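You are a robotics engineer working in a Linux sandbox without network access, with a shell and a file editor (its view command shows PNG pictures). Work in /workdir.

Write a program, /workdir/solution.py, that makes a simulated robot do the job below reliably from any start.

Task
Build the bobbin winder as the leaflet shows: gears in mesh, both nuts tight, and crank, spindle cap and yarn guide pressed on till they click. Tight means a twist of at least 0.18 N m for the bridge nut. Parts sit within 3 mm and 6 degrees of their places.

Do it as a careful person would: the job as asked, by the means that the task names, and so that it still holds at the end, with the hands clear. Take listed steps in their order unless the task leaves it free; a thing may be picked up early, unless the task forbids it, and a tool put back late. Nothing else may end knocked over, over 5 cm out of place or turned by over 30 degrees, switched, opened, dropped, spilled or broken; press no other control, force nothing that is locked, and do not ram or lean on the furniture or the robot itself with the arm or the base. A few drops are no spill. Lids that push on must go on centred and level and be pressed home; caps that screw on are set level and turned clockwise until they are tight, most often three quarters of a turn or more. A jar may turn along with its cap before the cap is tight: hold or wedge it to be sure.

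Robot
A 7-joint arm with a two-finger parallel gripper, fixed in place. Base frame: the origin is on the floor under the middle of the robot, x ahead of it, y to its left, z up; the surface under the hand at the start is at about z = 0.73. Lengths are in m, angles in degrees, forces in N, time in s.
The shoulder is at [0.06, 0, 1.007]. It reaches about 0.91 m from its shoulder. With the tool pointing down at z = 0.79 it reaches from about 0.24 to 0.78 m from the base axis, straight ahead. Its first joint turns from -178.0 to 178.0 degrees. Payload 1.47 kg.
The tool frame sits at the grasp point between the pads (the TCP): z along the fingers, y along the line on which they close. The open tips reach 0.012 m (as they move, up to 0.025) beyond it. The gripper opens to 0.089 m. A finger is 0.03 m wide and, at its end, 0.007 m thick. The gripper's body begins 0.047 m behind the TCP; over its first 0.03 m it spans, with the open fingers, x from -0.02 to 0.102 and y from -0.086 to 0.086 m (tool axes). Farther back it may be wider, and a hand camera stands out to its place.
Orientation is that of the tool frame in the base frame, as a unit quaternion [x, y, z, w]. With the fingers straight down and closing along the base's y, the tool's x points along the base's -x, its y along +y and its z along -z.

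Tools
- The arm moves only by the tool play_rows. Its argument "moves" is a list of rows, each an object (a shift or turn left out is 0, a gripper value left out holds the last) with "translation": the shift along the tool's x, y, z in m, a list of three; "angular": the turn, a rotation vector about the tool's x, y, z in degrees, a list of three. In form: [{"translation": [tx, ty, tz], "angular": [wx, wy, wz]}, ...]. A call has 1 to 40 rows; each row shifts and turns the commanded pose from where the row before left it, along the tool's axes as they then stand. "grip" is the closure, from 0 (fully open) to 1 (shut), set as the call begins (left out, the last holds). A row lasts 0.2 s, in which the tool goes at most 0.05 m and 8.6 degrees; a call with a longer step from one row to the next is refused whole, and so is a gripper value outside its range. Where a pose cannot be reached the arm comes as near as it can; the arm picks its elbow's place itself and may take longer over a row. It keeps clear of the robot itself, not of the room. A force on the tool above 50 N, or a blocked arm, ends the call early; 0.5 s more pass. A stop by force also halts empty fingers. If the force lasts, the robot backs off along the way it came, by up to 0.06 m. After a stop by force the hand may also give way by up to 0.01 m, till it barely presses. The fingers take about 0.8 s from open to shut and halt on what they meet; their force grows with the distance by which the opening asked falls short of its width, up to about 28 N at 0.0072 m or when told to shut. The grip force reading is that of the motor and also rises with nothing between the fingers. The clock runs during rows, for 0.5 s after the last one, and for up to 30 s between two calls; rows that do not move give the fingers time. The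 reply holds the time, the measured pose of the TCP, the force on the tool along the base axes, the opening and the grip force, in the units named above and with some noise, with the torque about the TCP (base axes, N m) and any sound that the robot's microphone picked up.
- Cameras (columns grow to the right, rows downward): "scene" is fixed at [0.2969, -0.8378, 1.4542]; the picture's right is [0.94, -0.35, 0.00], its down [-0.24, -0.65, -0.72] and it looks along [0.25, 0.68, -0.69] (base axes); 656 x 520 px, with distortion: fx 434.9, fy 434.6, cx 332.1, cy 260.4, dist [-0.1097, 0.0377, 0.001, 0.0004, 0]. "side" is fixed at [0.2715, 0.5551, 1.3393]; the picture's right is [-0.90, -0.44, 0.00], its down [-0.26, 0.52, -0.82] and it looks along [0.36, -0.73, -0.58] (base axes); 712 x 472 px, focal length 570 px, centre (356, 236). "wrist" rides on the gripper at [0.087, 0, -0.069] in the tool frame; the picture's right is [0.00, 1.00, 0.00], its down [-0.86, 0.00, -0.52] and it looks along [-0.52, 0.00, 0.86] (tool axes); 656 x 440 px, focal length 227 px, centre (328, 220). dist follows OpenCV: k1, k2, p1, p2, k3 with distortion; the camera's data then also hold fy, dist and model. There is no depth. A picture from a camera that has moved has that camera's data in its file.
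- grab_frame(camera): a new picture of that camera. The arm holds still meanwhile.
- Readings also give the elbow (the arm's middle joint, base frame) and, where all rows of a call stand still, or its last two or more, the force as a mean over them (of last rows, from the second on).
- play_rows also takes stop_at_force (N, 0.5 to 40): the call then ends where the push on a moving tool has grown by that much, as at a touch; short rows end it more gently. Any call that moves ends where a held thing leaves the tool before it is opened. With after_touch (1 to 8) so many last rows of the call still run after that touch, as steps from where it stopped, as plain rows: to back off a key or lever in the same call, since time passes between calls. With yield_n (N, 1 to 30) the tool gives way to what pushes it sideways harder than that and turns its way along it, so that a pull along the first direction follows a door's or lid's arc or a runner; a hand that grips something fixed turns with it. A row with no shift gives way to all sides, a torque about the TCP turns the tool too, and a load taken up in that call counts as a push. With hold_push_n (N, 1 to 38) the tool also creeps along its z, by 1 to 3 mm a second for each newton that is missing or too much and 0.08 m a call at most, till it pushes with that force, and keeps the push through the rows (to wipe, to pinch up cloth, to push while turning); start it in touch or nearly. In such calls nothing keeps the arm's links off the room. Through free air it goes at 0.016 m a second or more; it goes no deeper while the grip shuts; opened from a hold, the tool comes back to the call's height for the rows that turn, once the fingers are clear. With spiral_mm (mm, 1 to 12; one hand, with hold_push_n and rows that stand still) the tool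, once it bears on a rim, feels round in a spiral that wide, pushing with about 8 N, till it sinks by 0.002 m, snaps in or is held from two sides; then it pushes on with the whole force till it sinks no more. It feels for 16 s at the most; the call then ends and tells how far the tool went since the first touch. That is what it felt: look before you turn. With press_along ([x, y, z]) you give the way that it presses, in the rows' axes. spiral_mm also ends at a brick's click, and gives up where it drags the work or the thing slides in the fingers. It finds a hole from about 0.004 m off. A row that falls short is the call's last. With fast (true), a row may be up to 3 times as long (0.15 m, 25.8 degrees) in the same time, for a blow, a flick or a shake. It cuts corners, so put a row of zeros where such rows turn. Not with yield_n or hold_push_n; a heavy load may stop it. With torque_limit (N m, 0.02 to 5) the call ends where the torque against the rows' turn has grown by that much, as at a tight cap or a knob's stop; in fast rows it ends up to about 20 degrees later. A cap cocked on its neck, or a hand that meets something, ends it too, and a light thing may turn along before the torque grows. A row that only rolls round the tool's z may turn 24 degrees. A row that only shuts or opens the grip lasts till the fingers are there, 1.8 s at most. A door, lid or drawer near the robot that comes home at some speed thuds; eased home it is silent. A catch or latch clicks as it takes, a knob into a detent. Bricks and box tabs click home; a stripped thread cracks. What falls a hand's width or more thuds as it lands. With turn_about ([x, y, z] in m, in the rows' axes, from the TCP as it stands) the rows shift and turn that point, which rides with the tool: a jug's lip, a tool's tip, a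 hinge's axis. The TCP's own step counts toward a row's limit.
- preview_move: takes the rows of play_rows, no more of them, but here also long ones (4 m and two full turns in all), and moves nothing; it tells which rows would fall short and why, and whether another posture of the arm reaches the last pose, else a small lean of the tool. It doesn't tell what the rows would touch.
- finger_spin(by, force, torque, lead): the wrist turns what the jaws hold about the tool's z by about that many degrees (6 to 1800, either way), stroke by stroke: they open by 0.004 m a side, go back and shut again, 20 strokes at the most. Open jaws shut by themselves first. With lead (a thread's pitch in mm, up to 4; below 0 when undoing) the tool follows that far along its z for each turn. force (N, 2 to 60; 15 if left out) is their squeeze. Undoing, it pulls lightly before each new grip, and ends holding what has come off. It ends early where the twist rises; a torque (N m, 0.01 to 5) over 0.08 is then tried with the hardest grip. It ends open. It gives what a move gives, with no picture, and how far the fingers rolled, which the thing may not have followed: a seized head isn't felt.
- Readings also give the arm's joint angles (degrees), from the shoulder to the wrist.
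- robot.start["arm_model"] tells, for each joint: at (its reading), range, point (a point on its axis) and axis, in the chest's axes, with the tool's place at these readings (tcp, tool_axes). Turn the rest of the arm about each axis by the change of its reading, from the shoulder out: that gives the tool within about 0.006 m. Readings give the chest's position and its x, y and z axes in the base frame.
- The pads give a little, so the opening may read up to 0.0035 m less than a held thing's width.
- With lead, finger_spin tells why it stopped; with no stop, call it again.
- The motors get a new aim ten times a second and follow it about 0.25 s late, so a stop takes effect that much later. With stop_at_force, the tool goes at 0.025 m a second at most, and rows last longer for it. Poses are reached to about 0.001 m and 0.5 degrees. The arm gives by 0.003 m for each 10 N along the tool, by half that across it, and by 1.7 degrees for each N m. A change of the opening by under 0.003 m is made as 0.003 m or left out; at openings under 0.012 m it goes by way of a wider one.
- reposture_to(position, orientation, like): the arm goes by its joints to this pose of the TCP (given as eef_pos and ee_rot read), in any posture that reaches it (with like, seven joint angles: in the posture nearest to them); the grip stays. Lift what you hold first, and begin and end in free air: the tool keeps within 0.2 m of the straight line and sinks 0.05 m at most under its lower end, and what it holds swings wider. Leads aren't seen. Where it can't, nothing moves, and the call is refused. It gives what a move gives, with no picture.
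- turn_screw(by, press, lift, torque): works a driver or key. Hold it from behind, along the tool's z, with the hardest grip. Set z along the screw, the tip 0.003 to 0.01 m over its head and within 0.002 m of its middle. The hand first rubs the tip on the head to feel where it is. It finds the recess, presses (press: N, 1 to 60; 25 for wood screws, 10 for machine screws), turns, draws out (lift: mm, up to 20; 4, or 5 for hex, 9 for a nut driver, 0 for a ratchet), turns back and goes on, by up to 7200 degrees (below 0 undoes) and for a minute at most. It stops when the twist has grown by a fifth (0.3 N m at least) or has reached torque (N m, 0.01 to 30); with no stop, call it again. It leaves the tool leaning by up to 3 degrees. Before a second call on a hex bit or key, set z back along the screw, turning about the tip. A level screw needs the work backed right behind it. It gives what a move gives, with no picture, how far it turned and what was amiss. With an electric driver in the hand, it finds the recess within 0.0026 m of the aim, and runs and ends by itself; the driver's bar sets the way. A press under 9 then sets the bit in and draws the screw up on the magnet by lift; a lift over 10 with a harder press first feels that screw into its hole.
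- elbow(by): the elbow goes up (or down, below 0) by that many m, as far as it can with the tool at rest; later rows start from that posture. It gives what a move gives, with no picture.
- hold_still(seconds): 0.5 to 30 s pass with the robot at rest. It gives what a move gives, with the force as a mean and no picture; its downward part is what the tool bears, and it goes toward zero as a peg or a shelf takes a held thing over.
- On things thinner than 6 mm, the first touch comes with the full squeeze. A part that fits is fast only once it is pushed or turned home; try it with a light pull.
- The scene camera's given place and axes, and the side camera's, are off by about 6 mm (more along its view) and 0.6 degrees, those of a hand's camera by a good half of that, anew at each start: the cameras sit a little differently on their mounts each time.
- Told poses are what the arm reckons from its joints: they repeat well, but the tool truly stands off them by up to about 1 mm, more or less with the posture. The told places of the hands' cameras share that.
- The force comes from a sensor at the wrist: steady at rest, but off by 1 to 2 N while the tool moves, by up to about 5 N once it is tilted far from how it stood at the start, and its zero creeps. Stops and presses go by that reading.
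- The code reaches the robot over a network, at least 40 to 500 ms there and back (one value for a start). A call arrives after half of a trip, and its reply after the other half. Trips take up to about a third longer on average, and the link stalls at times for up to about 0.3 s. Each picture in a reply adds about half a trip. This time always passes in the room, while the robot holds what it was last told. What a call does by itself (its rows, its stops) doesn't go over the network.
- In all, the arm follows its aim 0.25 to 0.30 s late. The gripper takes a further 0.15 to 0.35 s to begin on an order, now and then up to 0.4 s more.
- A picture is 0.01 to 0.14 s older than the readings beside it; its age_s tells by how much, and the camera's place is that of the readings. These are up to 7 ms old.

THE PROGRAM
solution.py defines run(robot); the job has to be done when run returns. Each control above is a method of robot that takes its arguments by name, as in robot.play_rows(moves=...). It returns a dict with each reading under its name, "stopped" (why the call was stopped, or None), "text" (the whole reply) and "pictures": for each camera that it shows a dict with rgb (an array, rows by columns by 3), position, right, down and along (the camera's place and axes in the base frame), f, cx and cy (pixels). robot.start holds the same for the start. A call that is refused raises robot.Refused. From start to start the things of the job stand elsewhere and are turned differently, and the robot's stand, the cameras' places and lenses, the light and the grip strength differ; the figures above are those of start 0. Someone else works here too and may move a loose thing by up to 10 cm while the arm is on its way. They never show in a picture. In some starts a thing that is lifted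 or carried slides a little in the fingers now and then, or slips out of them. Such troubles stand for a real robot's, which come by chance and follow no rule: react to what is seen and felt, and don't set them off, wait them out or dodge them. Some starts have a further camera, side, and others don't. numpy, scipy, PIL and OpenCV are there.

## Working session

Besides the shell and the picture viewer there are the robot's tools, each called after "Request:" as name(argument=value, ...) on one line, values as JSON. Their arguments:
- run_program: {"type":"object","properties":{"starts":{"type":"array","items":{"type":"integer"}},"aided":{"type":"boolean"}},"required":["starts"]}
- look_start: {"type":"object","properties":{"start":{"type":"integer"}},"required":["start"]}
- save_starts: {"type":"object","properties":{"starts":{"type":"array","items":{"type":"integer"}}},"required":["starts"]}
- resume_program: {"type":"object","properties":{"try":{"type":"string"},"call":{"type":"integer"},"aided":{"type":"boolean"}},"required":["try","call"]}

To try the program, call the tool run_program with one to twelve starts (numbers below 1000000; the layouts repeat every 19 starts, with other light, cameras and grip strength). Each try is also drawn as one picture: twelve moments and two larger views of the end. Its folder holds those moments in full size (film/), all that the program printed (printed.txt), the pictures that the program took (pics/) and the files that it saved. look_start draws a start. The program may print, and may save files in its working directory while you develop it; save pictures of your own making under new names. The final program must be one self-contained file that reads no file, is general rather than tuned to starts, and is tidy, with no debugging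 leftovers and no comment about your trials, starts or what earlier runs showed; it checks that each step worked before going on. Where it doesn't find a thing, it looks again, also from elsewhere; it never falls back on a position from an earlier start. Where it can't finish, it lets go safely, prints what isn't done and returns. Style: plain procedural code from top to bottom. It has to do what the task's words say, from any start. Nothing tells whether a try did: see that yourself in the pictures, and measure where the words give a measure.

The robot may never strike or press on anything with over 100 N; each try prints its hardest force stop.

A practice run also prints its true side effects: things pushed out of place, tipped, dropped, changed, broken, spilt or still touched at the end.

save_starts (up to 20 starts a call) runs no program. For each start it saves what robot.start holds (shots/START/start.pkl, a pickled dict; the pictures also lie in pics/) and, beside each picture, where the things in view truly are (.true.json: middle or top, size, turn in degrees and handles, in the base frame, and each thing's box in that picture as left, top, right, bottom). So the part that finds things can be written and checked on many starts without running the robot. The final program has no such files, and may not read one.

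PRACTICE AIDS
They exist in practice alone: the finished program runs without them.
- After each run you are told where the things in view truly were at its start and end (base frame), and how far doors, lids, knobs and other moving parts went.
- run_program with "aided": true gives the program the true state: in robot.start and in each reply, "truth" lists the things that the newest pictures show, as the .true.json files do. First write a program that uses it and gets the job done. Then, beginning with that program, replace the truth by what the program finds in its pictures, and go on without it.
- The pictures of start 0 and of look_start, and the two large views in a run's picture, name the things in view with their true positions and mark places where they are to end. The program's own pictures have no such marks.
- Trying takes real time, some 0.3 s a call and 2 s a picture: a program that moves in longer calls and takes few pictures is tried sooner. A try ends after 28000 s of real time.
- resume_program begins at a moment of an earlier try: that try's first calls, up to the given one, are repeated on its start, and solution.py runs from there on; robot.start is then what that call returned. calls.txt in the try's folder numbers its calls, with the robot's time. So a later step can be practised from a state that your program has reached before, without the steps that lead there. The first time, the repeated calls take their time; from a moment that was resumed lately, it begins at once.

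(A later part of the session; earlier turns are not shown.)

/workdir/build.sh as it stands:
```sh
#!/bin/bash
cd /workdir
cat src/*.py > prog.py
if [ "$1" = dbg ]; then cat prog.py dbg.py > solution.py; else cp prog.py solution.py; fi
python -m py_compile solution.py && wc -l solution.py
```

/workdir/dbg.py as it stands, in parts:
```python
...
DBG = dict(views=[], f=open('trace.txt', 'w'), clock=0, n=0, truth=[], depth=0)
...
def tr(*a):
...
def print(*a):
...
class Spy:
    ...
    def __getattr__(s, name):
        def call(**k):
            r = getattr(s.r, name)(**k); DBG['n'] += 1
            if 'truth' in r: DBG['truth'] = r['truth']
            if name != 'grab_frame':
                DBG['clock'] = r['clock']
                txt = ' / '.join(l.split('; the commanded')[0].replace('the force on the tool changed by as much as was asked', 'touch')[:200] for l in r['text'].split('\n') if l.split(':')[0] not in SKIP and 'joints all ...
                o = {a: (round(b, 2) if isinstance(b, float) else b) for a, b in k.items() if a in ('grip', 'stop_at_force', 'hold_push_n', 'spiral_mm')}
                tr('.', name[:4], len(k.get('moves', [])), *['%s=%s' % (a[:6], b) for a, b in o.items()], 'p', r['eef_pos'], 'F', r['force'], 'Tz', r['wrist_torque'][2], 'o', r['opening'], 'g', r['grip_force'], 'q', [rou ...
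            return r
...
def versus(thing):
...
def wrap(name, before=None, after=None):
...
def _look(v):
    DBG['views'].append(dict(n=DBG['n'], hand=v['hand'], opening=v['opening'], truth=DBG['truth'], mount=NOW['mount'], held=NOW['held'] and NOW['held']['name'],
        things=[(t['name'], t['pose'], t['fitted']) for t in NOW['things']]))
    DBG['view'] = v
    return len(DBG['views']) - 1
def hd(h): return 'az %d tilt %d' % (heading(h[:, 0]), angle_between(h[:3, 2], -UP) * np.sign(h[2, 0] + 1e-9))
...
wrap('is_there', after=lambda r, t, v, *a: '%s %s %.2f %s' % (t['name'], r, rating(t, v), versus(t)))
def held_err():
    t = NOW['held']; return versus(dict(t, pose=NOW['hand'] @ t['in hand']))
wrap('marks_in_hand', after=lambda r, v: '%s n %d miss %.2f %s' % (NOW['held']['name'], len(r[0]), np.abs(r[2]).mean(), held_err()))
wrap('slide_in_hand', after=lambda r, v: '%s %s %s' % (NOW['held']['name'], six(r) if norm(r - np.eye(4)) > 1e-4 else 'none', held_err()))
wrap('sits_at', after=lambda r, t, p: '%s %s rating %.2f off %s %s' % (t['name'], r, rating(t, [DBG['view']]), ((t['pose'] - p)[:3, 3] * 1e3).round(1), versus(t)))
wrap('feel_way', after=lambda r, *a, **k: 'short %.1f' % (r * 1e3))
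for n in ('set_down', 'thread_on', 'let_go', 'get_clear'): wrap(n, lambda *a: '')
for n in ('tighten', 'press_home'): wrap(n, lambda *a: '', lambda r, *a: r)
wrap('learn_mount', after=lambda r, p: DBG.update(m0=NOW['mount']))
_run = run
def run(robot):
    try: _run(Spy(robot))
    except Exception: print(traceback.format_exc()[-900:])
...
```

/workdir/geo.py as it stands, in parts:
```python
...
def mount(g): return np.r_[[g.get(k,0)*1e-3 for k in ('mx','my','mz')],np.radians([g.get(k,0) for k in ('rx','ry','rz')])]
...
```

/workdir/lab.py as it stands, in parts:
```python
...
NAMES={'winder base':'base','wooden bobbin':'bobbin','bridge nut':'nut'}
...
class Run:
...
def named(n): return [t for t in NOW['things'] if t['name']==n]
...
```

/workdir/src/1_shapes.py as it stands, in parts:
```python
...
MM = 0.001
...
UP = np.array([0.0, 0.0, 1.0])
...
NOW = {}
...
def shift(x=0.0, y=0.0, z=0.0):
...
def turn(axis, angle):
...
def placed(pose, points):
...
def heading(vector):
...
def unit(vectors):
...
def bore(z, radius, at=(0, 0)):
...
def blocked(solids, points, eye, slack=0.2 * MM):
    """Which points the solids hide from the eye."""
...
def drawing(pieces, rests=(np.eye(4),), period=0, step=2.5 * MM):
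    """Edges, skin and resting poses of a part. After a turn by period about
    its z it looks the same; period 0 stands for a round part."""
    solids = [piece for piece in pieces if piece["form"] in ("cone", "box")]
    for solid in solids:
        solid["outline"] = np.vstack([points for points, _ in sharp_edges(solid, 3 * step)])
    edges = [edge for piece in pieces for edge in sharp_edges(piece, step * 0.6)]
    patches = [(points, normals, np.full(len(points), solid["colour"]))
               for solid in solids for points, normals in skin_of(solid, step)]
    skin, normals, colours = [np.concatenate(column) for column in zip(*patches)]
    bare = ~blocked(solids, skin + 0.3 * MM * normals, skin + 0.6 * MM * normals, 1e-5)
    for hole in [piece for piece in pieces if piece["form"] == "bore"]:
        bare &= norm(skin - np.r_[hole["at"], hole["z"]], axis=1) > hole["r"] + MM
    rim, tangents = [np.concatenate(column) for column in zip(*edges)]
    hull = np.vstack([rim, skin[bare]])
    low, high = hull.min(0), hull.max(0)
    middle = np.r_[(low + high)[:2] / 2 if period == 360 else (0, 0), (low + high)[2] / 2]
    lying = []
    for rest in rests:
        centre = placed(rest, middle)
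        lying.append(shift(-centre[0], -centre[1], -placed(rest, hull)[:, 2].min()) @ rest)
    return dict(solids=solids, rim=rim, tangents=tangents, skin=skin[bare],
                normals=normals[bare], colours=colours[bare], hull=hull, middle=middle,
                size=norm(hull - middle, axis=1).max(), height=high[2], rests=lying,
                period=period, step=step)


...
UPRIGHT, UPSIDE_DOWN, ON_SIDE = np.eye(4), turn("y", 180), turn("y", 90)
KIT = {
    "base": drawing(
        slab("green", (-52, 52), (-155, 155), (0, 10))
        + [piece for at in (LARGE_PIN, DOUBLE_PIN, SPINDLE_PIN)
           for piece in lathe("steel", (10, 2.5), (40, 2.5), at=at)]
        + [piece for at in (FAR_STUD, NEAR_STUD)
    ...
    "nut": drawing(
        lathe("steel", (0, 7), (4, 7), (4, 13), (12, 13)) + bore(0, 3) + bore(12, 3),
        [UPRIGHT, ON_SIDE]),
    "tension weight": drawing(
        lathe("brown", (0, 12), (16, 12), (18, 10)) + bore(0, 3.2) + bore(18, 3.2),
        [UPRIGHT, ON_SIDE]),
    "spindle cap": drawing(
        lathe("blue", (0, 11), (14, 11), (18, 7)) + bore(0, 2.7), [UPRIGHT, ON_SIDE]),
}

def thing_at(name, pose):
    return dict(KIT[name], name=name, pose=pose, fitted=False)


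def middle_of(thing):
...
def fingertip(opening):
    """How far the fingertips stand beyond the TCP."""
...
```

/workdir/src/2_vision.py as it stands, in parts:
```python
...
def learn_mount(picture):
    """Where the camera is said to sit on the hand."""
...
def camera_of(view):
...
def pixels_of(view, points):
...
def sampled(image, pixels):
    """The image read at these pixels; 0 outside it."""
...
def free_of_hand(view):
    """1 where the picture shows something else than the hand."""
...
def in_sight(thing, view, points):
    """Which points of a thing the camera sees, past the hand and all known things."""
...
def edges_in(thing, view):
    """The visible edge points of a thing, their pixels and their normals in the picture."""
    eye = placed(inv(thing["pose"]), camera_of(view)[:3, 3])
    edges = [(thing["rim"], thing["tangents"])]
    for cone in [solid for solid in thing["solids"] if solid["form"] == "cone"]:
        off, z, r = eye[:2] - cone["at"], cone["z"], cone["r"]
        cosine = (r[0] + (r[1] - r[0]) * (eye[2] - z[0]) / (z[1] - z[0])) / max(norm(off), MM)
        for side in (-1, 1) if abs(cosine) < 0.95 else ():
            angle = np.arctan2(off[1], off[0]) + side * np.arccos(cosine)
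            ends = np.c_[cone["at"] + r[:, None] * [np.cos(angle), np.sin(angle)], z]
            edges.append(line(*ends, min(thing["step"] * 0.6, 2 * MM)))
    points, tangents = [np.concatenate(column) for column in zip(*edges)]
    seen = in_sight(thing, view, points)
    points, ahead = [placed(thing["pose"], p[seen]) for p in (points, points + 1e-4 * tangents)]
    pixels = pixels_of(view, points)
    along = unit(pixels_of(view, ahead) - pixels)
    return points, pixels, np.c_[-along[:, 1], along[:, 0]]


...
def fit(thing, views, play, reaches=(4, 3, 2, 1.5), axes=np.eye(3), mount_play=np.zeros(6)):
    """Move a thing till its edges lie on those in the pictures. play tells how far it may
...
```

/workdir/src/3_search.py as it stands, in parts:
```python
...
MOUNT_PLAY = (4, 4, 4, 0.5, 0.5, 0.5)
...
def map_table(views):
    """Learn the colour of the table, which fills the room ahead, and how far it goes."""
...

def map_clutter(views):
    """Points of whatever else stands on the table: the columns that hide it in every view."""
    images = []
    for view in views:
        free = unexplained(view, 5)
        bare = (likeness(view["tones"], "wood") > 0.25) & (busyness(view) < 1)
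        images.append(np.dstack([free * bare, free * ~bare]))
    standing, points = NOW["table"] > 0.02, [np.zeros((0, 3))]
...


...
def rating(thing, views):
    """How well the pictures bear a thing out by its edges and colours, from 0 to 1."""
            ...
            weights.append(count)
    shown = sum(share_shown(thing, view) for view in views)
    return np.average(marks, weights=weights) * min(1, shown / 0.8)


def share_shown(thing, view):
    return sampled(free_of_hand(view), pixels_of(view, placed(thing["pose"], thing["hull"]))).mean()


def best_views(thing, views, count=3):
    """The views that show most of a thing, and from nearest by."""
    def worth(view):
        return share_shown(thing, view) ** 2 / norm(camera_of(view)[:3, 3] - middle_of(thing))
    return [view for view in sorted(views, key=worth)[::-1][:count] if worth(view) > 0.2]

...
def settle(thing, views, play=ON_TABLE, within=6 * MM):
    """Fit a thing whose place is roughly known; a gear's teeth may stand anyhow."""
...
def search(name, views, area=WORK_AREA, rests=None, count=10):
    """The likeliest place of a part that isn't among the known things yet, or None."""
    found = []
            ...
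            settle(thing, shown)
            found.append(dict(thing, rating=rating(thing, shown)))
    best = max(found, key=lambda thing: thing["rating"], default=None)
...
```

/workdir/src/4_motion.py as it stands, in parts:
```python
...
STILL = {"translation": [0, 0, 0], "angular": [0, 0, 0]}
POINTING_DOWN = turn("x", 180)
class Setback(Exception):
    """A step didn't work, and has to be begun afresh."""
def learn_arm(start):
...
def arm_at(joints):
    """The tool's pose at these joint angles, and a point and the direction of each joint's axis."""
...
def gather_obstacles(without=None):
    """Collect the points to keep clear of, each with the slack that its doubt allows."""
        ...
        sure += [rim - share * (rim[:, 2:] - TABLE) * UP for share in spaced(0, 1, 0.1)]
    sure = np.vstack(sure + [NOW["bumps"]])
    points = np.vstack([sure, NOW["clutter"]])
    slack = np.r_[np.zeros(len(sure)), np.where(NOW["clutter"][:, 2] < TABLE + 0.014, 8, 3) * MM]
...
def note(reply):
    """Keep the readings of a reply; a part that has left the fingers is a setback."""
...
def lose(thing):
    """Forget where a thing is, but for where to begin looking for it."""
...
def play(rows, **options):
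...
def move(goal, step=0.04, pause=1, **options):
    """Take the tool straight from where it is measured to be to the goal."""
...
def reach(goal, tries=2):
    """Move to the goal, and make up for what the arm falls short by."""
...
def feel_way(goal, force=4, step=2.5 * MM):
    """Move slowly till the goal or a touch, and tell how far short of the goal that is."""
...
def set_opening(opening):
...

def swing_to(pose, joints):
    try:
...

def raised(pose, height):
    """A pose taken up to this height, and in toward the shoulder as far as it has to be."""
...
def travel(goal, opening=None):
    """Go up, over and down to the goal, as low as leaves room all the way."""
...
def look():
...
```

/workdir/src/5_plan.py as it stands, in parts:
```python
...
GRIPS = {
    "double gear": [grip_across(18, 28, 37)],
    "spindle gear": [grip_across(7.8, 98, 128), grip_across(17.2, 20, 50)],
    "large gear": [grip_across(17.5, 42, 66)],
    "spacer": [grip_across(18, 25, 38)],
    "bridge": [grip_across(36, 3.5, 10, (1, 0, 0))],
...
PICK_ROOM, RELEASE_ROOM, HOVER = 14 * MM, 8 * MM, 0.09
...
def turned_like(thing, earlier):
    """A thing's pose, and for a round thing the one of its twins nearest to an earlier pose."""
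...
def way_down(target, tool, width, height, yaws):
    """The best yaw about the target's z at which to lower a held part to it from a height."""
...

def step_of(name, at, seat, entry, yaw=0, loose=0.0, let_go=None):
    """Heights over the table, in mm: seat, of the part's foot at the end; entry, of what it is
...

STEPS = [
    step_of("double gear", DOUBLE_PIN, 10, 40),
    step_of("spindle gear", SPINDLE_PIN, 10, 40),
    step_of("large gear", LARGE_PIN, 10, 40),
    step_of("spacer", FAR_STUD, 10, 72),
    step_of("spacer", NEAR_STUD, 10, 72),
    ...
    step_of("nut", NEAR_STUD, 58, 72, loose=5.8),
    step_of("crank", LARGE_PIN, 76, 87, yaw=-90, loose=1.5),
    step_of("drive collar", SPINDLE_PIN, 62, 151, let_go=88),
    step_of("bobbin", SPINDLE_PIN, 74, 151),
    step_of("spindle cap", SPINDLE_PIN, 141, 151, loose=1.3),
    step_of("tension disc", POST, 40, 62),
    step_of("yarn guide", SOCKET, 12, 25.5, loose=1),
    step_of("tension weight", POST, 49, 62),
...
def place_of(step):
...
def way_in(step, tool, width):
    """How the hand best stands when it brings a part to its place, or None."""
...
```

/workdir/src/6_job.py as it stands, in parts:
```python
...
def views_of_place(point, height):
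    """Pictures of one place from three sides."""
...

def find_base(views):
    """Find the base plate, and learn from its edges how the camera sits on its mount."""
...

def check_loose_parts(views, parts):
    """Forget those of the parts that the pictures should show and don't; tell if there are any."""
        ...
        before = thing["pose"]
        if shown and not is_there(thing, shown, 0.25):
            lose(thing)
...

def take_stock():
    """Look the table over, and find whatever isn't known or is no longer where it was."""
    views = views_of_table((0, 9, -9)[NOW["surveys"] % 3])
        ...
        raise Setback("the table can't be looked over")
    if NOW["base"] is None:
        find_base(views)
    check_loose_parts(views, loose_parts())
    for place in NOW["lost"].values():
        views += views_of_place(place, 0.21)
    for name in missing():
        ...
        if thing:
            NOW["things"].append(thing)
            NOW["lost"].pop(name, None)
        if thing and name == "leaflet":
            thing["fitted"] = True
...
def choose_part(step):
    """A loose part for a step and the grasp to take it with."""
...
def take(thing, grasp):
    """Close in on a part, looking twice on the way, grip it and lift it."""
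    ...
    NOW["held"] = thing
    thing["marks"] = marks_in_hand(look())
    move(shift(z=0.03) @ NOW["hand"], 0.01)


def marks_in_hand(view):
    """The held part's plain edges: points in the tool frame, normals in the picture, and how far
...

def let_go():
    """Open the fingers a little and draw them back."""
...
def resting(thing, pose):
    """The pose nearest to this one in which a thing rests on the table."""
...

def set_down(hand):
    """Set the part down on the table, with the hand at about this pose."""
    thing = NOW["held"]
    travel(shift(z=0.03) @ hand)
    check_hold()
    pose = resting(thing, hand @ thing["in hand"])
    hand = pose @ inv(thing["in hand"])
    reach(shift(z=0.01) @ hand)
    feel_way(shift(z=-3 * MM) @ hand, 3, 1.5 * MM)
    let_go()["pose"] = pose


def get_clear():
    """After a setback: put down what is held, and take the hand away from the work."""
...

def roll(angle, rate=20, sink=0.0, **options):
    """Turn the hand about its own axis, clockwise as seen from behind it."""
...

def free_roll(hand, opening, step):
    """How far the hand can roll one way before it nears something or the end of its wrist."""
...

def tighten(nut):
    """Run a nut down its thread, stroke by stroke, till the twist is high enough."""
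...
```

```bash
cd /workdir && cp -r src src_019 && python - <<'EOF'
import re
def sub(f,a,b,n=1):
    s=open('src/'+f).read();assert s.count(a)>=1,(f,a);open('src/'+f,'w').write(s.replace(a,b) if n==0 else s.replace(a,b,n))
def cut(f,a,b,new=''):
    s=open('src/'+f).read();i=s.index(a);j=s.index(b,i) if b else len(s);open('src/'+f,'w').write(s[:i]+new+s[j:])

# shapes
sub('1_shapes.py','''bore(0, 3) + bore(12, 3),
        [UPRIGHT, ON_SIDE]),''','''bore(0, 3) + bore(12, 3),
        [UPRIGHT, ON_SIDE, UPSIDE_DOWN]),''')
sub('1_shapes.py','''bore(18, 3.2),
        [UPRIGHT, ON_SIDE]),''','''bore(18, 3.2),
        [UPRIGHT, ON_SIDE, UPSIDE_DOWN]),''')
sub('1_shapes.py','''bore(0, 2.7), [UPRIGHT, ON_SIDE]),''','''bore(0, 2.7),
        [UPRIGHT, ON_SIDE, UPSIDE_DOWN]),''')
sub('1_shapes.py','pose=pose, fitted=False)','pose=pose, fitted=False, trusted=False)')

# search
sub('3_search.py','''    shown = sum(share_shown(thing, view) for view in views)
    return np.average(marks, weights=weights) * min(1, shown / 0.8)
''','''    shown = sum(share_in_sight(thing, view) for view in views)
    return np.average(marks, weights=weights) * min(1, shown / 0.5)


def share_in_sight(thing, view):
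    """How much of a thing's near side a picture shows, past the hand and the other things."""
    eye = placed(inv(thing["pose"]), camera_of(view)[:3, 3])
    points = (thing["skin"] + 0.3 * MM * thing["normals"])[::1 + len(thing["skin"]) // 300]
    points = points[~blocked(thing["solids"], points, eye)]
    return in_sight(thing, view, points).sum() / max(len(points), 1)
''')
sub('3_search.py','''def share_shown(thing, view):
    return sampled(free_of_hand(view), pixels_of(view, placed(thing["pose"], thing["hull"]))).mean()


''','')
sub('3_search.py','''        return share_shown(thing, view) ** 2 / norm(camera_of(view)[:3, 3] - middle_of(thing))
    return [view for view in sorted(views, key=worth)[::-1][:count] if worth(view) > 0.2]''',
'''        if not sampled(free_of_hand(view), pixels_of(view, hull)).any():
            return 0
        return share_in_sight(thing, view) ** 2 / norm(camera_of(view)[:3, 3] - middle_of(thing))

    hull = placed(thing["pose"], thing["hull"][::9])
    worths = [worth(view) for view in views]
    return [views[k] for k in np.argsort(worths)[::-1][:count] if worths[k] > 0.2]''')

# motion
sub('4_motion.py','    sure = np.vstack(sure + [NOW["bumps"]])\n','    sure = np.vstack([np.zeros((0, 3))] + sure)\n')
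cut('4_motion.py','def swing_to(','def raised(','''def swing_to(pose, joints, halvings=2):
    """Go by the joints; a way that is refused as too wide a swing is taken in halves."""
    try:
        note(NOW["robot"].reposture_to(
            position=pose[:3, 3].tolist(), like=joints.tolist(),
            orientation=Rotation.from_matrix(pose[:3, :3]).as_quat().tolist()))
    except NOW["robot"].Refused as refusal:
        if not halvings:
            raise Setback(f"the arm refused a move ({refusal})")
        halfway = (NOW["joints"] + joints) / 2
        swing_to(arm_at(halfway)[0], halfway, halvings - 1)
        swing_to(pose, joints, halvings - 1)
    if norm(NOW["hand"][:3, 3] - pose[:3, 3]) > 0.012:
        raise Setback(f"the arm stopped on its way ({NOW['stopped']})")


''')

# job
cut('6_job.py','def find_base(','def check_loose_parts(','''def move_winder(pose):
    """Give the base plate a new pose, and take along what is fitted to it."""
    change = pose @ inv(NOW["base"]["pose"])
    for thing in NOW["things"]:
        if thing is NOW["base"] or "step" in thing:
            thing["pose"] = change @ thing["pose"]


def find_base(views):
    """Find the base plate, and learn from its edges how the camera sits on its mount."""
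    known, NOW["things"] = NOW["things"], []
    base = search("base", views)
    NOW["things"] = known
    if base is None:
        raise Setback("the base plate isn't in sight")
    if NOW["base"] is None:
        NOW["base"] = dict(base, fitted=True)
        known.append(NOW["base"])
        fit(NOW["base"], views, (5, 5, 0, 0, 0, 3), (9, 7, 5, 4, 3, 2, 1.5, 1.5),
            mount_play=MOUNT_PLAY)
        views += views_of_place(middle_of(base), 0.19)
        fit(NOW["base"], views, (3, 3, 0, 0, 0, 1), (4, 3, 2, 1.5, 1.5, 1.5), mount_play=MOUNT_PLAY)
    else:
        turned = base["pose"][:3, 1] @ NOW["base"]["pose"][:3, 1] < 0
        move_winder(base["pose"] @ turn("z", 180 * turned))
        follow_base(views_of_place(middle_of(base), 0.24))


def follow_base(views):
    """Keep track of the base plate, which may get pushed; tell whether the pictures show it."""
    base = NOW["base"]
    before = base["pose"]
    settle(base, views, (3, 3, 0, 0, 0, 1))
    seen, shown = base["pose"], rating(base, views) > 0.27
    base["pose"] = before
    if shown and norm(placed(seen - before, base["rim"]), axis=1).max() > 1.8 * MM:
        move_winder(seen)
    return shown


def is_there(thing, views):
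    """Fit a loose thing anew, and tell whether the pictures bear it out."""
    before = thing["pose"]
    settle(thing, views)
    if rating(thing, views) > 0.27:
        return True
    thing["pose"] = before
    return thing["trusted"]


''')
sub('6_job.py','is_there(thing, shown, 0.25)','is_there(thing, shown)')
sub('6_job.py','''    if NOW["base"] is None:
        find_base(views)
''','''    if NOW["base"] is None:
        map_table(views)
    if NOW["base"] is None or not follow_base(best_views(NOW["base"], views)):
        find_base(views)
''')
sub('6_job.py','''            NOW["things"].append(thing)
            NOW["lost"].pop(name, None)
''','''            # A part that turns up where it was missed merely looks odd from some sides.
            thing["trusted"] = norm(middle_of(thing) - NOW["lost"].pop(name, UP)) < 4 * MM
            NOW["things"].append(thing)
''')
cut('6_job.py','    thing["marks"] = marks_in_hand(look())','def let_go(','''    move(shift(z=0.03) @ NOW["hand"], 0.01)


''')
cut('6_job.py','def set_down(','def get_clear(','''def set_down(hand):
    """Set the part down on the table, with the hand at about this pose."""
    thing = NOW["held"]
    pose = resting(thing, hand @ thing["in hand"])
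    hand = pose @ inv(thing["in hand"])
    travel(shift(z=0.025) @ hand)
    if feel_way(shift(z=-3 * MM) @ hand, 3, 2 * MM) > 14 * MM:
        NOW["clutter"] = np.vstack([NOW["clutter"], placed(thing["pose"], thing["hull"]) - 0.01 * UP])
        raise Setback(f"something lies where the {thing['name']} was to be set down")
    let_go()["pose"] = pose


''')
cut('6_job.py','def roll(','def free_roll(','''def rolling(angle, rate):
    """Rows that turn the hand about its own axis, clockwise as seen from behind it."""
    count = int(abs(angle) / rate) + 1
    return [dict(STILL, angular=[0, 0, float(angle / count)])] * count


def roll(angle, rate=20, nudge=np.zeros(3)):
    """Shift the hand by a nudge in the base's axes, and then roll it."""
    first = dict(STILL, translation=(nudge @ NOW["hand"][:3, :3]).tolist())
    play([first] + rolling(angle, rate) + [STILL])


def thread_on(step):
    """Bring the held part over its pin and lower it by feel till it rests."""
    thing = NOW["held"]
    gather_obstacles()
    way = way_in(step, inv(thing["in hand"]), thing["width"])
    if way is None:
        raise Setback(f"there is no room to bring the {thing['name']} in")
    over, hand = step["entry"] - step["rest"], way["hand"]
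    travel(shift(z=over + 0.02) @ hand)
    view = look()
    if share_in_sight(NOW["base"], view) > 0.3 and rating(NOW["base"], [view]) < 0.2:
        NOW["in doubt"] = True
        raise Setback("the base plate is no longer where it was")
    reach(shift(z=over + 5 * MM) @ hand)
    for attempt in range(8):
        feel_way(shift(z=-4 * MM) @ hand)
        height = NOW["hand"][2, 3] - hand[2, 3]
        if height < -3 * MM and not step["falls"]:
            break
        if height < min(6.5 * MM, 0.6 * over):
            return
        if thing["name"] == "yarn guide":
            # Rubbing would tip it in the fingers, so it dabs round the socket's hole instead.
            hand = shift(*placed(turn("z", 51 * attempt), np.array([2.7 * MM, 0, 0]))) @ way["hand"]
        elif "gear" in thing["name"] and height < over - 8 * MM:
            # Turn till the teeth find their gaps, and ease back so that their flanks come free.
            side, angle = (-1) ** attempt, min(thing["period"], 24)
            play(rolling(side * angle, 1.5) + rolling(-side * 2.4, 0.5) + [STILL] * 2, hold_push_n=4)
            hand = hand @ turn("z", side * (angle - 2.4))
            continue
        else:
            play([STILL] * 5, hold_push_n=8, spiral_mm=5, press_along=(-hand[2, :3]).tolist())
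            hand = shift(*(NOW["hand"] - hand)[:2, 3]) @ hand
        reach(shift(z=NOW["hand"][2, 3] - hand[2, 3] + 1.5 * MM) @ hand, 1)
    NOW["in doubt"] = True
    raise Setback(f"the {thing['name']} doesn't go home")


def check_seat(thing):
    """Look whether a part that has been let go is at its place on the winder."""
    view = look()
    NOW["in doubt"] = not follow_base([view])
    seat = thing["pose"]
    settle(thing, [view], (1.5, 1.5, 1.5, 0, 0, 2), 2 * MM)
    if rating(thing, [view]) < 0.22 or norm((thing["pose"] - seat)[:3, 3]) > 9 * MM:
        lose(thing)
        raise Setback(f"the {thing['name']} isn't seen at its place")
    thing["pose"] = turned_like(dict(thing, pose=seat), thing["pose"])


def hand_over(thing, height, opening, yaws):
    """Bring the fingertips over a fitted part, and tell the hand's pose with them at this height
    on it."""
    gather_obstacles(thing)
    way = way_down(thing["pose"] @ shift(z=height + fingertip(opening)), POINTING_DOWN, opening,
                   0.05, yaws)
    if way is None:
        raise Setback(f"there is no room for the hand at the {thing['name']}")
    before = thing["pose"]
    travel(shift(z=0.05) @ way["hand"], opening + RELEASE_ROOM)
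    check_seat(thing)
    return shift(*(thing["pose"] - before)[:3, 3]) @ way["hand"]


''')
cut('6_job.py','def tighten(',None,'''def nut_stroke(hand, angle):
    """Grip the nut, turn it, open and roll back; tell the twist at the end of the turn."""
    width, free = GRIPS["nut"][0]["width"], NOW["hand"][:3, 3]
    set_opening(0)
    if abs(NOW["opening"] - width) > 3.5 * MM:
        raise Setback("the fingers didn't get hold of the nut")
    gripping, sink = NOW["hand"][:3, 3], (0.4 + angle / 360) * MM
    roll(angle, 12, -sink * UP)
    # The nut draws the hand toward its stud: the next stroke begins nearer to there.
    drawn = (gripping + NOW["hand"][:3, 3]) / 2 - free
    twist = NOW["twist"]
    set_opening(width + RELEASE_ROOM)
    twist = NOW["twist"] - twist
    roll(-angle, 20, 0.6 * np.r_[drawn[:2], hand[2, 3] - free[2]] + sink * UP)
    return twist


def tighten(nut):
    """Run a nut down its thread, stroke by stroke, till the wrist feels that it is tight."""
    width = GRIPS["nut"][0]["width"]
    across = heading((inv(NOW["base"]["pose"]) @ nut["pose"])[:, 0])
    hand = hand_over(nut, 3.5 * MM - nut["step"]["loose"], width, np.arange(0, 360, 30) - across)
    reach(shift(z=0.02) @ hand)
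    if feel_way(hand, step=4 * MM) > 3 * MM:
        raise Setback("the fingers met something beside the nut")
    gather_obstacles(nut)
    ahead, back = [free_roll(hand, width + PICK_ROOM, step) for step in (3, -3)]
    stroke, stiff = max(ahead - back, 20), 0
    roll(back)
    for _ in range(int(4000 / stroke)):
        stiff += nut_stroke(hand, min(stroke, 60) if stiff else stroke) > 0.06
        if stiff < 2:
            continue
        start = NOW["hand"]
        note(NOW["robot"].finger_spin(by=min(stroke, 60), force=28, torque=TIGHT, lead=1))
        NOW["grip"], tight = None, "torque asked" in (NOW["stopped"] or "")
        play([STILL] * 2)
        if tight:
            move(shift(z=0.06) @ NOW["hand"], 0.012)
            return
        move(start, 0.004)
        stiff = 1
    raise Setback("the nut isn't tight")


def press_home(thing):
    """Press on a part with shut fingers, harder and harder, till it clicks."""
    hand = hand_over(thing, thing["step"]["press at"], 0, range(0, 360, 15))
    set_opening(0)
    reach(shift(z=0.015) @ hand)
    feel_way(shift(z=-5 * MM) @ hand, 3)
    # Under a push the arm gives outward; leaning the push inward makes up for that.
    inward = unit((NOW["shoulder"] - hand[:3, 3]) * [1, 1, 0])
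    along = unit((0.2 * inward - UP) @ hand[:3, :3]).tolist()
    for force in (12, 20, 27, 33, 38, 38):
        if not NOW["clicked"]:
            play([STILL] * 6, hold_push_n=force, press_along=along)
    reach(shift(z=0.05) @ hand, 3)
    if not NOW["clicked"]:
        raise Setback(f"the {thing['name']} hasn't clicked")


def put_in_place(step):
    """Fetch the part of a step, by way of the table if need be, and put it on its pin."""
    for _ in range(4):
        thing, grasp = choose_part(step)
        take(thing, grasp)
        if "down" not in grasp:
            break
        set_down(grasp["down"] @ grasp["tool"])
    else:
        raise Setback(f"the {thing['name']} can't be taken the right way")
    NOW["clicked"] = False
    thread_on(step)
    let_go()
    seat = turned_like(dict(thing, pose=shift(z=step["loose"]) @ place_of(step)), thing["pose"])
    thing.update(pose=seat, fitted=True, step=step)
    check_seat(thing)
    return thing


def do_step(step):
    for _ in range(10):
        try:
            if NOW["in doubt"]:
                take_stock()
            thing = next((thing for thing in NOW["things"] if thing.get("step") is step), None)
            thing = thing or put_in_place(step)
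            if step["name"] == "nut":
                tighten(thing)
            elif step["press at"]:
                press_home(thing)
            return True
        except Setback as setback:
            print(f"Beginning again: {setback}.")
            get_clear()
    return False


def run(robot):
    NOW.update({"robot": robot, "things": [], "held": None, "base": None, "lost": {}, "surveys": 0,
                "in doubt": True, "clicked": False, "grip": None, "clutter": np.zeros((0, 3))})
    learn_arm(robot.start)
    note(robot.start)
    learn_mount(robot.start["pictures"]["wrist"])
    left = list(STEPS)
    while left and do_step(left[0]):
        left.pop(0)
    get_clear()
    if left:
        print("Not done: " + ", ".join(step["name"] for step in left) + ".")
    else:
        print("The bobbin winder is built.")
''')
sub('6_job.py','''    map_clutter(views)
''','''    map_clutter(views)
    NOW["in doubt"] = False
''')
sub('6_job.py','''def rolling(angle, rate):''','''TIGHT = 0.21  # N m, with a margin over the 0.18 that the bridge nuts need


def rolling(angle, rate):''')
sub('6_job.py','''            take_stock()
            raise Setback("something is no longer where it was")''','''            NOW["in doubt"] = True
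            raise Setback("something is no longer where it was")''')
cut('5_plan.py','def step_of(','STEPS = [','''def step_of(name, at, seat, entry, yaw=0, loose=0.0, let_go=None, press_at=0):
    """Heights over the table, in mm: seat, of the part's foot at the end; entry, of what it is
    threaded on; let_go, where the hand has to stop. It stays loose mm higher till it is made
    fast, and may be pressed home press_at mm over its foot."""
    return {"name": name, "place": shift(*np.r_[at, seat] * MM) @ turn("z", yaw),
            "entry": (entry - seat) * MM, "loose": loose * MM, "falls": let_go is not None,
            "rest": ((let_go or seat) - seat + loose) * MM, "press at": press_at * MM}


''')
sub('5_plan.py','yaw=-90, loose=1.5)','yaw=-90, loose=1.5, press_at=16)')
sub('5_plan.py','loose=1.3)','loose=1.3, press_at=18)')
sub('5_plan.py','25.5, loose=1)','25.5, loose=1, press_at=66)')
EOF
grep -n "share_in_sight\|share_shown\|bumps\|snap_to\|edge_strength" src/*.py | cut -c1-110
```

```text
src/2_vision.py:116:def edge_strength(view, pixels, normals):
src/3_search.py:194:    shown = sum(share_in_sight(thing, view) for view in views)
src/3_search.py:198:def share_in_sight(thing, view):
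src/3_search.py:211:        return share_in_sight(thing, view) ** 2 / norm(camera_of(view)[:3, 3] - middle_of(
src/3_search.py:218:def snap_to_edges(thing, views, poses, offsets):
src/3_search.py:227:            mark += edge_strength(view, pixels, normals[every]).sum(1) / (pixels.shape[1] 
src/3_search.py:236:    snap_to_edges(thing, views[:2], [thing["pose"] @ turn("z", angle) for angle in spins],
src/6_job.py:92:        shown = [view for view in best_views(thing, views) if share_in_sight(thing, view) > 0.
src/6_job.py:280:    if share_in_sight(NOW["base"], view) > 0.3 and rating(NOW["base"], [view]) < 0.2:
```

```bash
cd /workdir && python - <<'EOF'
def sub(f,a,b,n=1):
    s=open('src/'+f).read();assert s.count(a)>=1,(f,a);open('src/'+f,'w').write(s.replace(a,b) if n==0 else s.replace(a,b,n))
sub('6_job.py','''def hand_over(thing, height, opening, yaws):
    """Bring the fingertips over a fitted part, and tell the hand's pose with them at this height
    on it."""
    gather_obstacles(thing)
    way = way_down(thing["pose"] @ shift(z=height + fingertip(opening)), POINTING_DOWN, opening,
                   0.05, yaws)''','''def hand_over(thing, height, width, yaws):
    """Bring the hand over a fitted part and look at it; tell the pose at which the fingertips,
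    this far apart, stand at this height on the part."""
    gather_obstacles(thing)
    way = way_down(thing["pose"] @ shift(z=height + fingertip(width)), POINTING_DOWN, width,
                   0.05, yaws)''')
sub('6_job.py','way["hand"], opening + RELEASE_ROOM)','way["hand"], width + RELEASE_ROOM if width else 0)')
sub('6_job.py','''range(0, 360, 15))
    set_opening(0)
''','''range(0, 360, 15))
''')
sub('6_job.py','''                press_home(thing)
''','''                press_home(thing)
            thing["pose"] = shift(z=-step["loose"]) @ thing["pose"]
''')
EOF
cat > t6.py <<'EOF'
from lab import *
import collections
D=collections.defaultdict(list);B=[]
for s in (19,20,21,22,23,24):
    R=Run('019_start%d'%s);k=0
    for l in open(R.d+'/trace.txt'):
        if 'SLIDE_IN_HAND' in l:
            v=R.view(int(l.split()[0]));b=NOW['base']
            if norm(middle_of(b)[:2]-v['hand'][:2,3])<.17 and v['hand'][2,3]>.795: B.append((round(rating(b,[v]),2),round(share_in_sight(b,v),2),NOW['held']['name']))
        if 'SITS_AT' in l:
            n=int(l.split()[0]);v=R.view(n);step=STEPS[k];k+=1
            t=min(named(step['name']),key=lambda t:norm(middle_of(t)-v['hand'][:3,3]))
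            seat=turned_like(dict(t,pose=shift(z=step['loose'])@place_of(step)),t['pose']);t.update(pose=seat,fitted=True,step=step)
            b0=NOW['base']['pose'];ok=follow_base([v]);seat=t['pose'];row=[rating(NOW['base'],[v])]
            for d in ((0,0,0),(0,0,-10),(0,0,-25),(0,14,0),(14,0,0),(0,-40,0)):
                t['pose']=shift(*np.array(d)*MM)@seat;settle(t,[v],(1.5,1.5,1.5,0,0,2),2*MM);row.append(rating(t,[v]))
            D[step['name']].append(row)
for k,v in D.items():
    v=np.array(v);print('%-15s base min %.2f true %s'%(k,v[:,0].min(),np.sort(v[:,1])[:3].round(2)),'false max',v[:,2:].max(0).round(2))
print(sorted(B)[:14])
EOF
export OMP_NUM_THREADS=1 OPENBLAS_NUM_THREADS=1; python t6.py | sed 's/np.float64//g' &
cat > t7.py <<'EOF'
from lab import *
for s in (20,21,24):
    R=Run('019_start%d'%s);ns=sorted(R.byn);V=[R.view(n) for n in ns[:13]];R.view(ns[13])
    NOW['things']=[t for t in NOW['things'] if t['name'] in('base','leaflet')];NOW['table']=R.L['table']
    T=[t for v in V for t in v['truth']];t0=time.time();out=[]
    for name in ['bridge','large gear','double gear','spindle gear','crank','yarn guide','bobbin','spacer','spacer','drive collar','tension disc','nut','nut','tension weight','spindle cap']:
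        t=search(name,V,rests=KIT[name]['rests'][:2 if name=='crank' else 1])
        if t: NOW['things'].append(t);out.append('%s %.2f/%.0f'%(name[:6],t['rating'],min(norm(middle_of(t)-x['centre']) for x in T if NAMES.get(x['name'],x['name'])==name)*1e3))
        else: out.append(name+' NONE')
    print(s,out,round(time.time()-t0))
EOF
python t7.py; wait
```

```text
20 ['bridge 0.69/1', 'large  0.60/1', 'double 0.59/1', 'spindl 0.51/2', 'crank 0.54/1', 'yarn g 0.70/1', 'bobbin 0.75/1', 'spacer 0.80/1', 'spacer 0.72/0', 'drive  0.75/1', 'tensio 0.79/1', 'nut 0.75/0', 'nut 0.75/0', 'tensio 0.65/1', 'spindl 0.72/0'] 24
21 ['bridge 0.76/0', 'large  0.67/1', 'double 0.57/1', 'spindl 0.59/1', 'crank 0.66/1', 'yarn g 0.75/1', 'bobbin 0.77/1', 'spacer 0.76/1', 'spacer 0.73/0', 'drive  0.80/1', 'tensio 0.73/1', 'nut 0.75/0', 'nut 0.72/0', 'tensio 0.72/1', 'spindl 0.72/0'] 24
24 ['bridge 0.79/1', 'large  0.68/1', 'double 0.65/1', 'spindl 0.55/1', 'crank 0.58/1', 'yarn g 0.69/1', 'bobbin 0.81/0', 'spacer 0.87/0', 'spacer 0.79/1', 'drive  0.84/0', 'tensio 0.75/1', 'nut 0.79/1', 'nut 0.78/1', 'tensio 0.69/1', 'spindl 0.79/0'] 23Traceback (most recent call last):
  File "/workdir/t6.py", line 16, in <module>
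    t['pose']=shift(*np.array(d)*MM)@seat;settle(t,[v],(1.5,1.5,1.5,0,0,2),2*MM);row.append(rating(t,[v]))
                                          ~~~~~~^^^^^^^^^^^^^^^^^^^^^^^^^^^^^^^^
  File "<string>", line 703, in settle
  File "<string>", line 691, in snap_to_edges
  File "<string>", line 397, in edges_in
TypeError: unsupported operand type(s) for *: 'dict' and 'float'
```

```bash
cd /workdir && sed -i 's/period=period, step=step)/period=period, spacing=step)/' src/1_shapes.py && sed -i 's/min(thing\["step"\] \* 0.6/min(thing["spacing"] * 0.6/' src/2_vision.py && grep -n '"step"\]' src/[1-5]*.py; export OMP_NUM_THREADS=1 OPENBLAS_NUM_THREADS=1; python t6.py | sed 's/np.float64//g'
```

```text
double gear     base min 0.61 true [0.66 0.66 0.67] false max [0.47 0.14 0.34 0.34 0.27]
spindle gear    base min 0.64 true [0.53 0.54 0.55] false max [0.53 0.44 0.32 0.37 0.09]
large gear      base min 0.56 true [0.63 0.68 0.68] false max [0.48 0.21 0.3  0.36 0.3 ]
spacer          base min 0.17 true [0.34 0.37 0.38] false max [0.69 0.35 0.4  0.17 0.03]
bridge          base min 0.34 true [0.63 0.64 0.65] false max [0.75 0.58 0.75 0.2  0.62]
nut             base min 0.37 true [0.6  0.72 0.75] false max [0.8  0.   0.38 0.31 0.01]
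crank           base min 0.28 true [0.52 0.61 0.71] false max [0.73 0.46 0.35 0.2  0.16]
drive collar    base min 0.56 true [0.68 0.69 0.75] false max [0.71 0.   0.28 0.32 0.02]
bobbin          base min 0.53 true [0.77 0.77 0.78] false max [0.77 0.43 0.32 0.3  0.12]
spindle cap     base min 0.57 true [0.68 0.68 0.68] false max [0.56 0.   0.15 0.33 0.  ]
tension disc    base min 0.42 true [0.67 0.69 0.69] false max [0.75 0.21 0.33 0.24 0.19]
yarn guide      base min 0.36 true [0.   0.62 0.66] false max [0.78 0.53 0.39 0.31 0.1 ]
tension weight  base min 0.49 true [0.71 0.77 0.79] false max [0.54 0.   0.21 0.44 0.02]
[((0.0), (0.0), 'bridge'), ((0.0), (0.0), 'bridge'), ((0.0), (0.0), 'bridge'), ((0.0), (0.0), 'bridge'), ((0.0), (0.02), 'bridge'), ((0.03), (0.02), 'bridge'), ((0.14), (0.13), 'crank'), ((0.18), (0.17), 'crank'), ((0.2), (0.19), 'crank'), ((0.22), (0.17), 'crank'), ((0.24), (0.19), 'spacer'), ((0.29), (0.31), 'yarn guide'), ((0.3), (0.23), 'nut'), ((0.3), (0.25), 'nut')]
```

```bash
cd /workdir && python - <<'EOF'
def sub(f,a,b,n=1):
    s=open('src/'+f).read();assert s.count(a)>=1,(f,a);open('src/'+f,'w').write(s.replace(a,b) if n==0 else s.replace(a,b,n))
sub('3_search.py','''    shown = sum(share_in_sight(thing, view) for view in views)
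    return np.average(marks, weights=weights) * min(1, shown / 0.5)
''','''    return np.average(marks, weights=weights)
''')
sub('3_search.py','''            found.append(dict(thing, rating=rating(thing, shown)))''','''            share = min(1, sum(share_in_sight(thing, view) for view in shown) / 0.6)
            found.append(dict(thing, rating=share * rating(thing, shown)))''')
s=open('t6.py').read()
s=s.replace("t['pose']=shift(*np.array(d)*MM)@seat;settle(t,[v],(1.5,1.5,1.5,0,0,2),2*MM);row.append(rating(t,[v]))","t['pose']=p=shift(*np.array(d)*MM)@seat;settle(t,[v],(1.5,1.5,1.5,0,0,2),2*MM);off=norm((t['pose']-p)[:3,3])*1e3;row.append(rating(t,[v])*(off<8));offs+=[off]*(d==(0,0,0))")
s=s.replace("B=[]","B=[];offs=[]")+"print(np.sort(offs)[-6:])\n"
open('t6.py','w').write(s)
EOF
export OMP_NUM_THREADS=1 OPENBLAS_NUM_THREADS=1; python t6.py | sed 's/np.float64//g'
```

```text
double gear     base min 0.61 true [0.66 0.66 0.67] false max [0.47 0.47 0.34 0.34 0.27]
spindle gear    base min 0.64 true [0.53 0.54 0.55] false max [0.53 0.44 0.32 0.37 0.09]
large gear      base min 0.56 true [0.63 0.68 0.68] false max [0.48 0.43 0.3  0.36 0.3 ]
spacer          base min 0.60 true [0.34 0.37 0.38] false max [0.63 0.41 0.4  0.17 0.03]
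bridge          base min 0.57 true [0.63 0.64 0.65] false max [0.57 0.58 0.75 0.2  0.62]
nut             base min 0.56 true [0.6  0.72 0.75] false max [0.8  0.01 0.38 0.31 0.01]
crank           base min 0.55 true [0.52 0.61 0.71] false max [0.73 0.46 0.35 0.2  0.16]
drive collar    base min 0.59 true [0.68 0.69 0.75] false max [0.71 0.   0.28 0.32 0.02]
bobbin          base min 0.60 true [0.77 0.77 0.78] false max [0.67 0.43 0.32 0.3  0.12]
spindle cap     base min 0.62 true [0.68 0.68 0.68] false max [0.56 0.   0.15 0.33 0.  ]
tension disc    base min 0.59 true [0.67 0.69 0.69] false max [0.75 0.21 0.33 0.24 0.19]
yarn guide      base min 0.47 true [0.   0.62 0.66] false max [0.44 0.53 0.39 0.31 0.1 ]
tension weight  base min 0.60 true [0.71 0.77 0.79] false max [0.54 0.   0.21 0.44 0.02]
[((0.0), (0.0), 'bridge'), ((0.0), (0.0), 'bridge'), ((0.0), (0.0), 'bridge'), ((0.0), (0.0), 'bridge'), ((0.0), (0.02), 'bridge'), ((0.45), (0.35), 'tension disc'), ((0.45), (0.38), 'yarn guide'), ((0.47), (0.31), 'yarn guide'), ((0.49), (0.43), 'tension weight'), ((0.5), (0.43), 'spindle cap'), ((0.52), (0.19), 'crank'), ((0.52), (0.38), 'nut'), ((0.53), (0.17), 'crank'), ((0.53), (0.46), 'bobbin')]
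[3.8654 4.1355 4.1605 4.9836 5.0749 5.9788]
```

```bash
cd /workdir && python - <<'EOF'
def cut(f,a,b,new=''):
    s=open(f).read();i=s.index(a);j=s.index(b,i) if b else len(s);open(f,'w').write(s[:i]+new+s[j:])
def sub(f,a,b,n=1):
    s=open(f).read();assert s.count(a)>=1,(f,a);open(f,'w').write(s.replace(a,b) if n==0 else s.replace(a,b,n))
cut('src/6_job.py','def check_seat(','def hand_over(','''def is_seated(thing, views):
    seat = thing["pose"]
    settle(thing, views, (1.5, 1.5, 1.5, 0, 0, 2), 2 * MM)
    seen = rating(thing, views) > 0.3 and norm((thing["pose"] - seat)[:3, 3]) < 9 * MM
    thing["pose"] = turned_like(dict(thing, pose=seat), thing["pose"])
    return seen


def check_seat(thing):
    """Look whether a part that has been let go is at its place; if in doubt, from all sides."""
    view = look()
    if follow_base([view]) and is_seated(thing, [view]) or thing["trusted"]:
        return
    views = views_of_place(middle_of(thing), 0.24)
    NOW["in doubt"] = not follow_base(views)
    thing["trusted"] = is_seated(thing, best_views(thing, views))
    if thing["trusted"]:
        raise Setback(f"the {thing['name']} was hard to see")
    lose(thing)
    raise Setback(f"the {thing['name']} isn't at its place")


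''')
sub('src/6_job.py','fitted=True, step=step)','fitted=True, trusted=False, step=step)')
cut('dbg.py','def held_err():',"wrap('feel_way'",'''def held_err():
    t = NOW['held']; return versus(dict(t, pose=NOW['hand'] @ t['in hand'])) if t else ''
wrap('is_seated', after=lambda r, t, v: '%s %s %s' % (t['name'], r, versus(t)))
wrap('follow_base', after=lambda r, v: '%s %.2f %s' % (r, rating(NOW['base'], v), versus(NOW['base'])))
wrap('move_winder', lambda p: ((p - NOW['base']['pose'])[:3, 3] * 1e3).round(1))
wrap('nut_stroke', after=lambda r, h, a: '%d %.2f' % (a, r))
_rating = rating
def rating(t, v):
    r = _rating(t, v)
    if 'step' in t: tr('RATING', t['name'], '%.2f' % r, len(v))
    return r
''')
sub('dbg.py',"    return len(DBG['views']) - 1","    return len(DBG['views']) - 1, held_err()")
sub('dbg.py',"            r = getattr(s.r, name)(**k); DBG['n'] += 1","            try: r = getattr(s.r, name)(**k)\n            except s.Refused as e: tr('REFUSED', name, e, k); raise\n            DBG['n'] += 1")
EOF
./build.sh dbg
cat > rs.sh <<'EOF'
#!/bin/bash
# rs.sh runprefix : short summary
for d in runs/$1*; do echo "== ${d#runs/} $(tail -1 $d/trace.txt | awk '{print $2}')s strokes $(grep -c NUT_STROKE $d/trace.txt) spins $(grep -c '\. fing' $d/trace.txt) refused $(grep -c REFUSED $d/trace.txt) base $(grep MOVE_WINDER $d/trace.txt | sed 's/.*MOVE_WINDER//; s/  */ /g' | tr -d '\n')"; grep PRINT $d/trace.txt | sed 's/  */ /g; s/PRINT//; s/Beginning again: //' | cut -c1-200; done
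EOF
chmod +x rs.sh
```

```text
1799 solution.py
```

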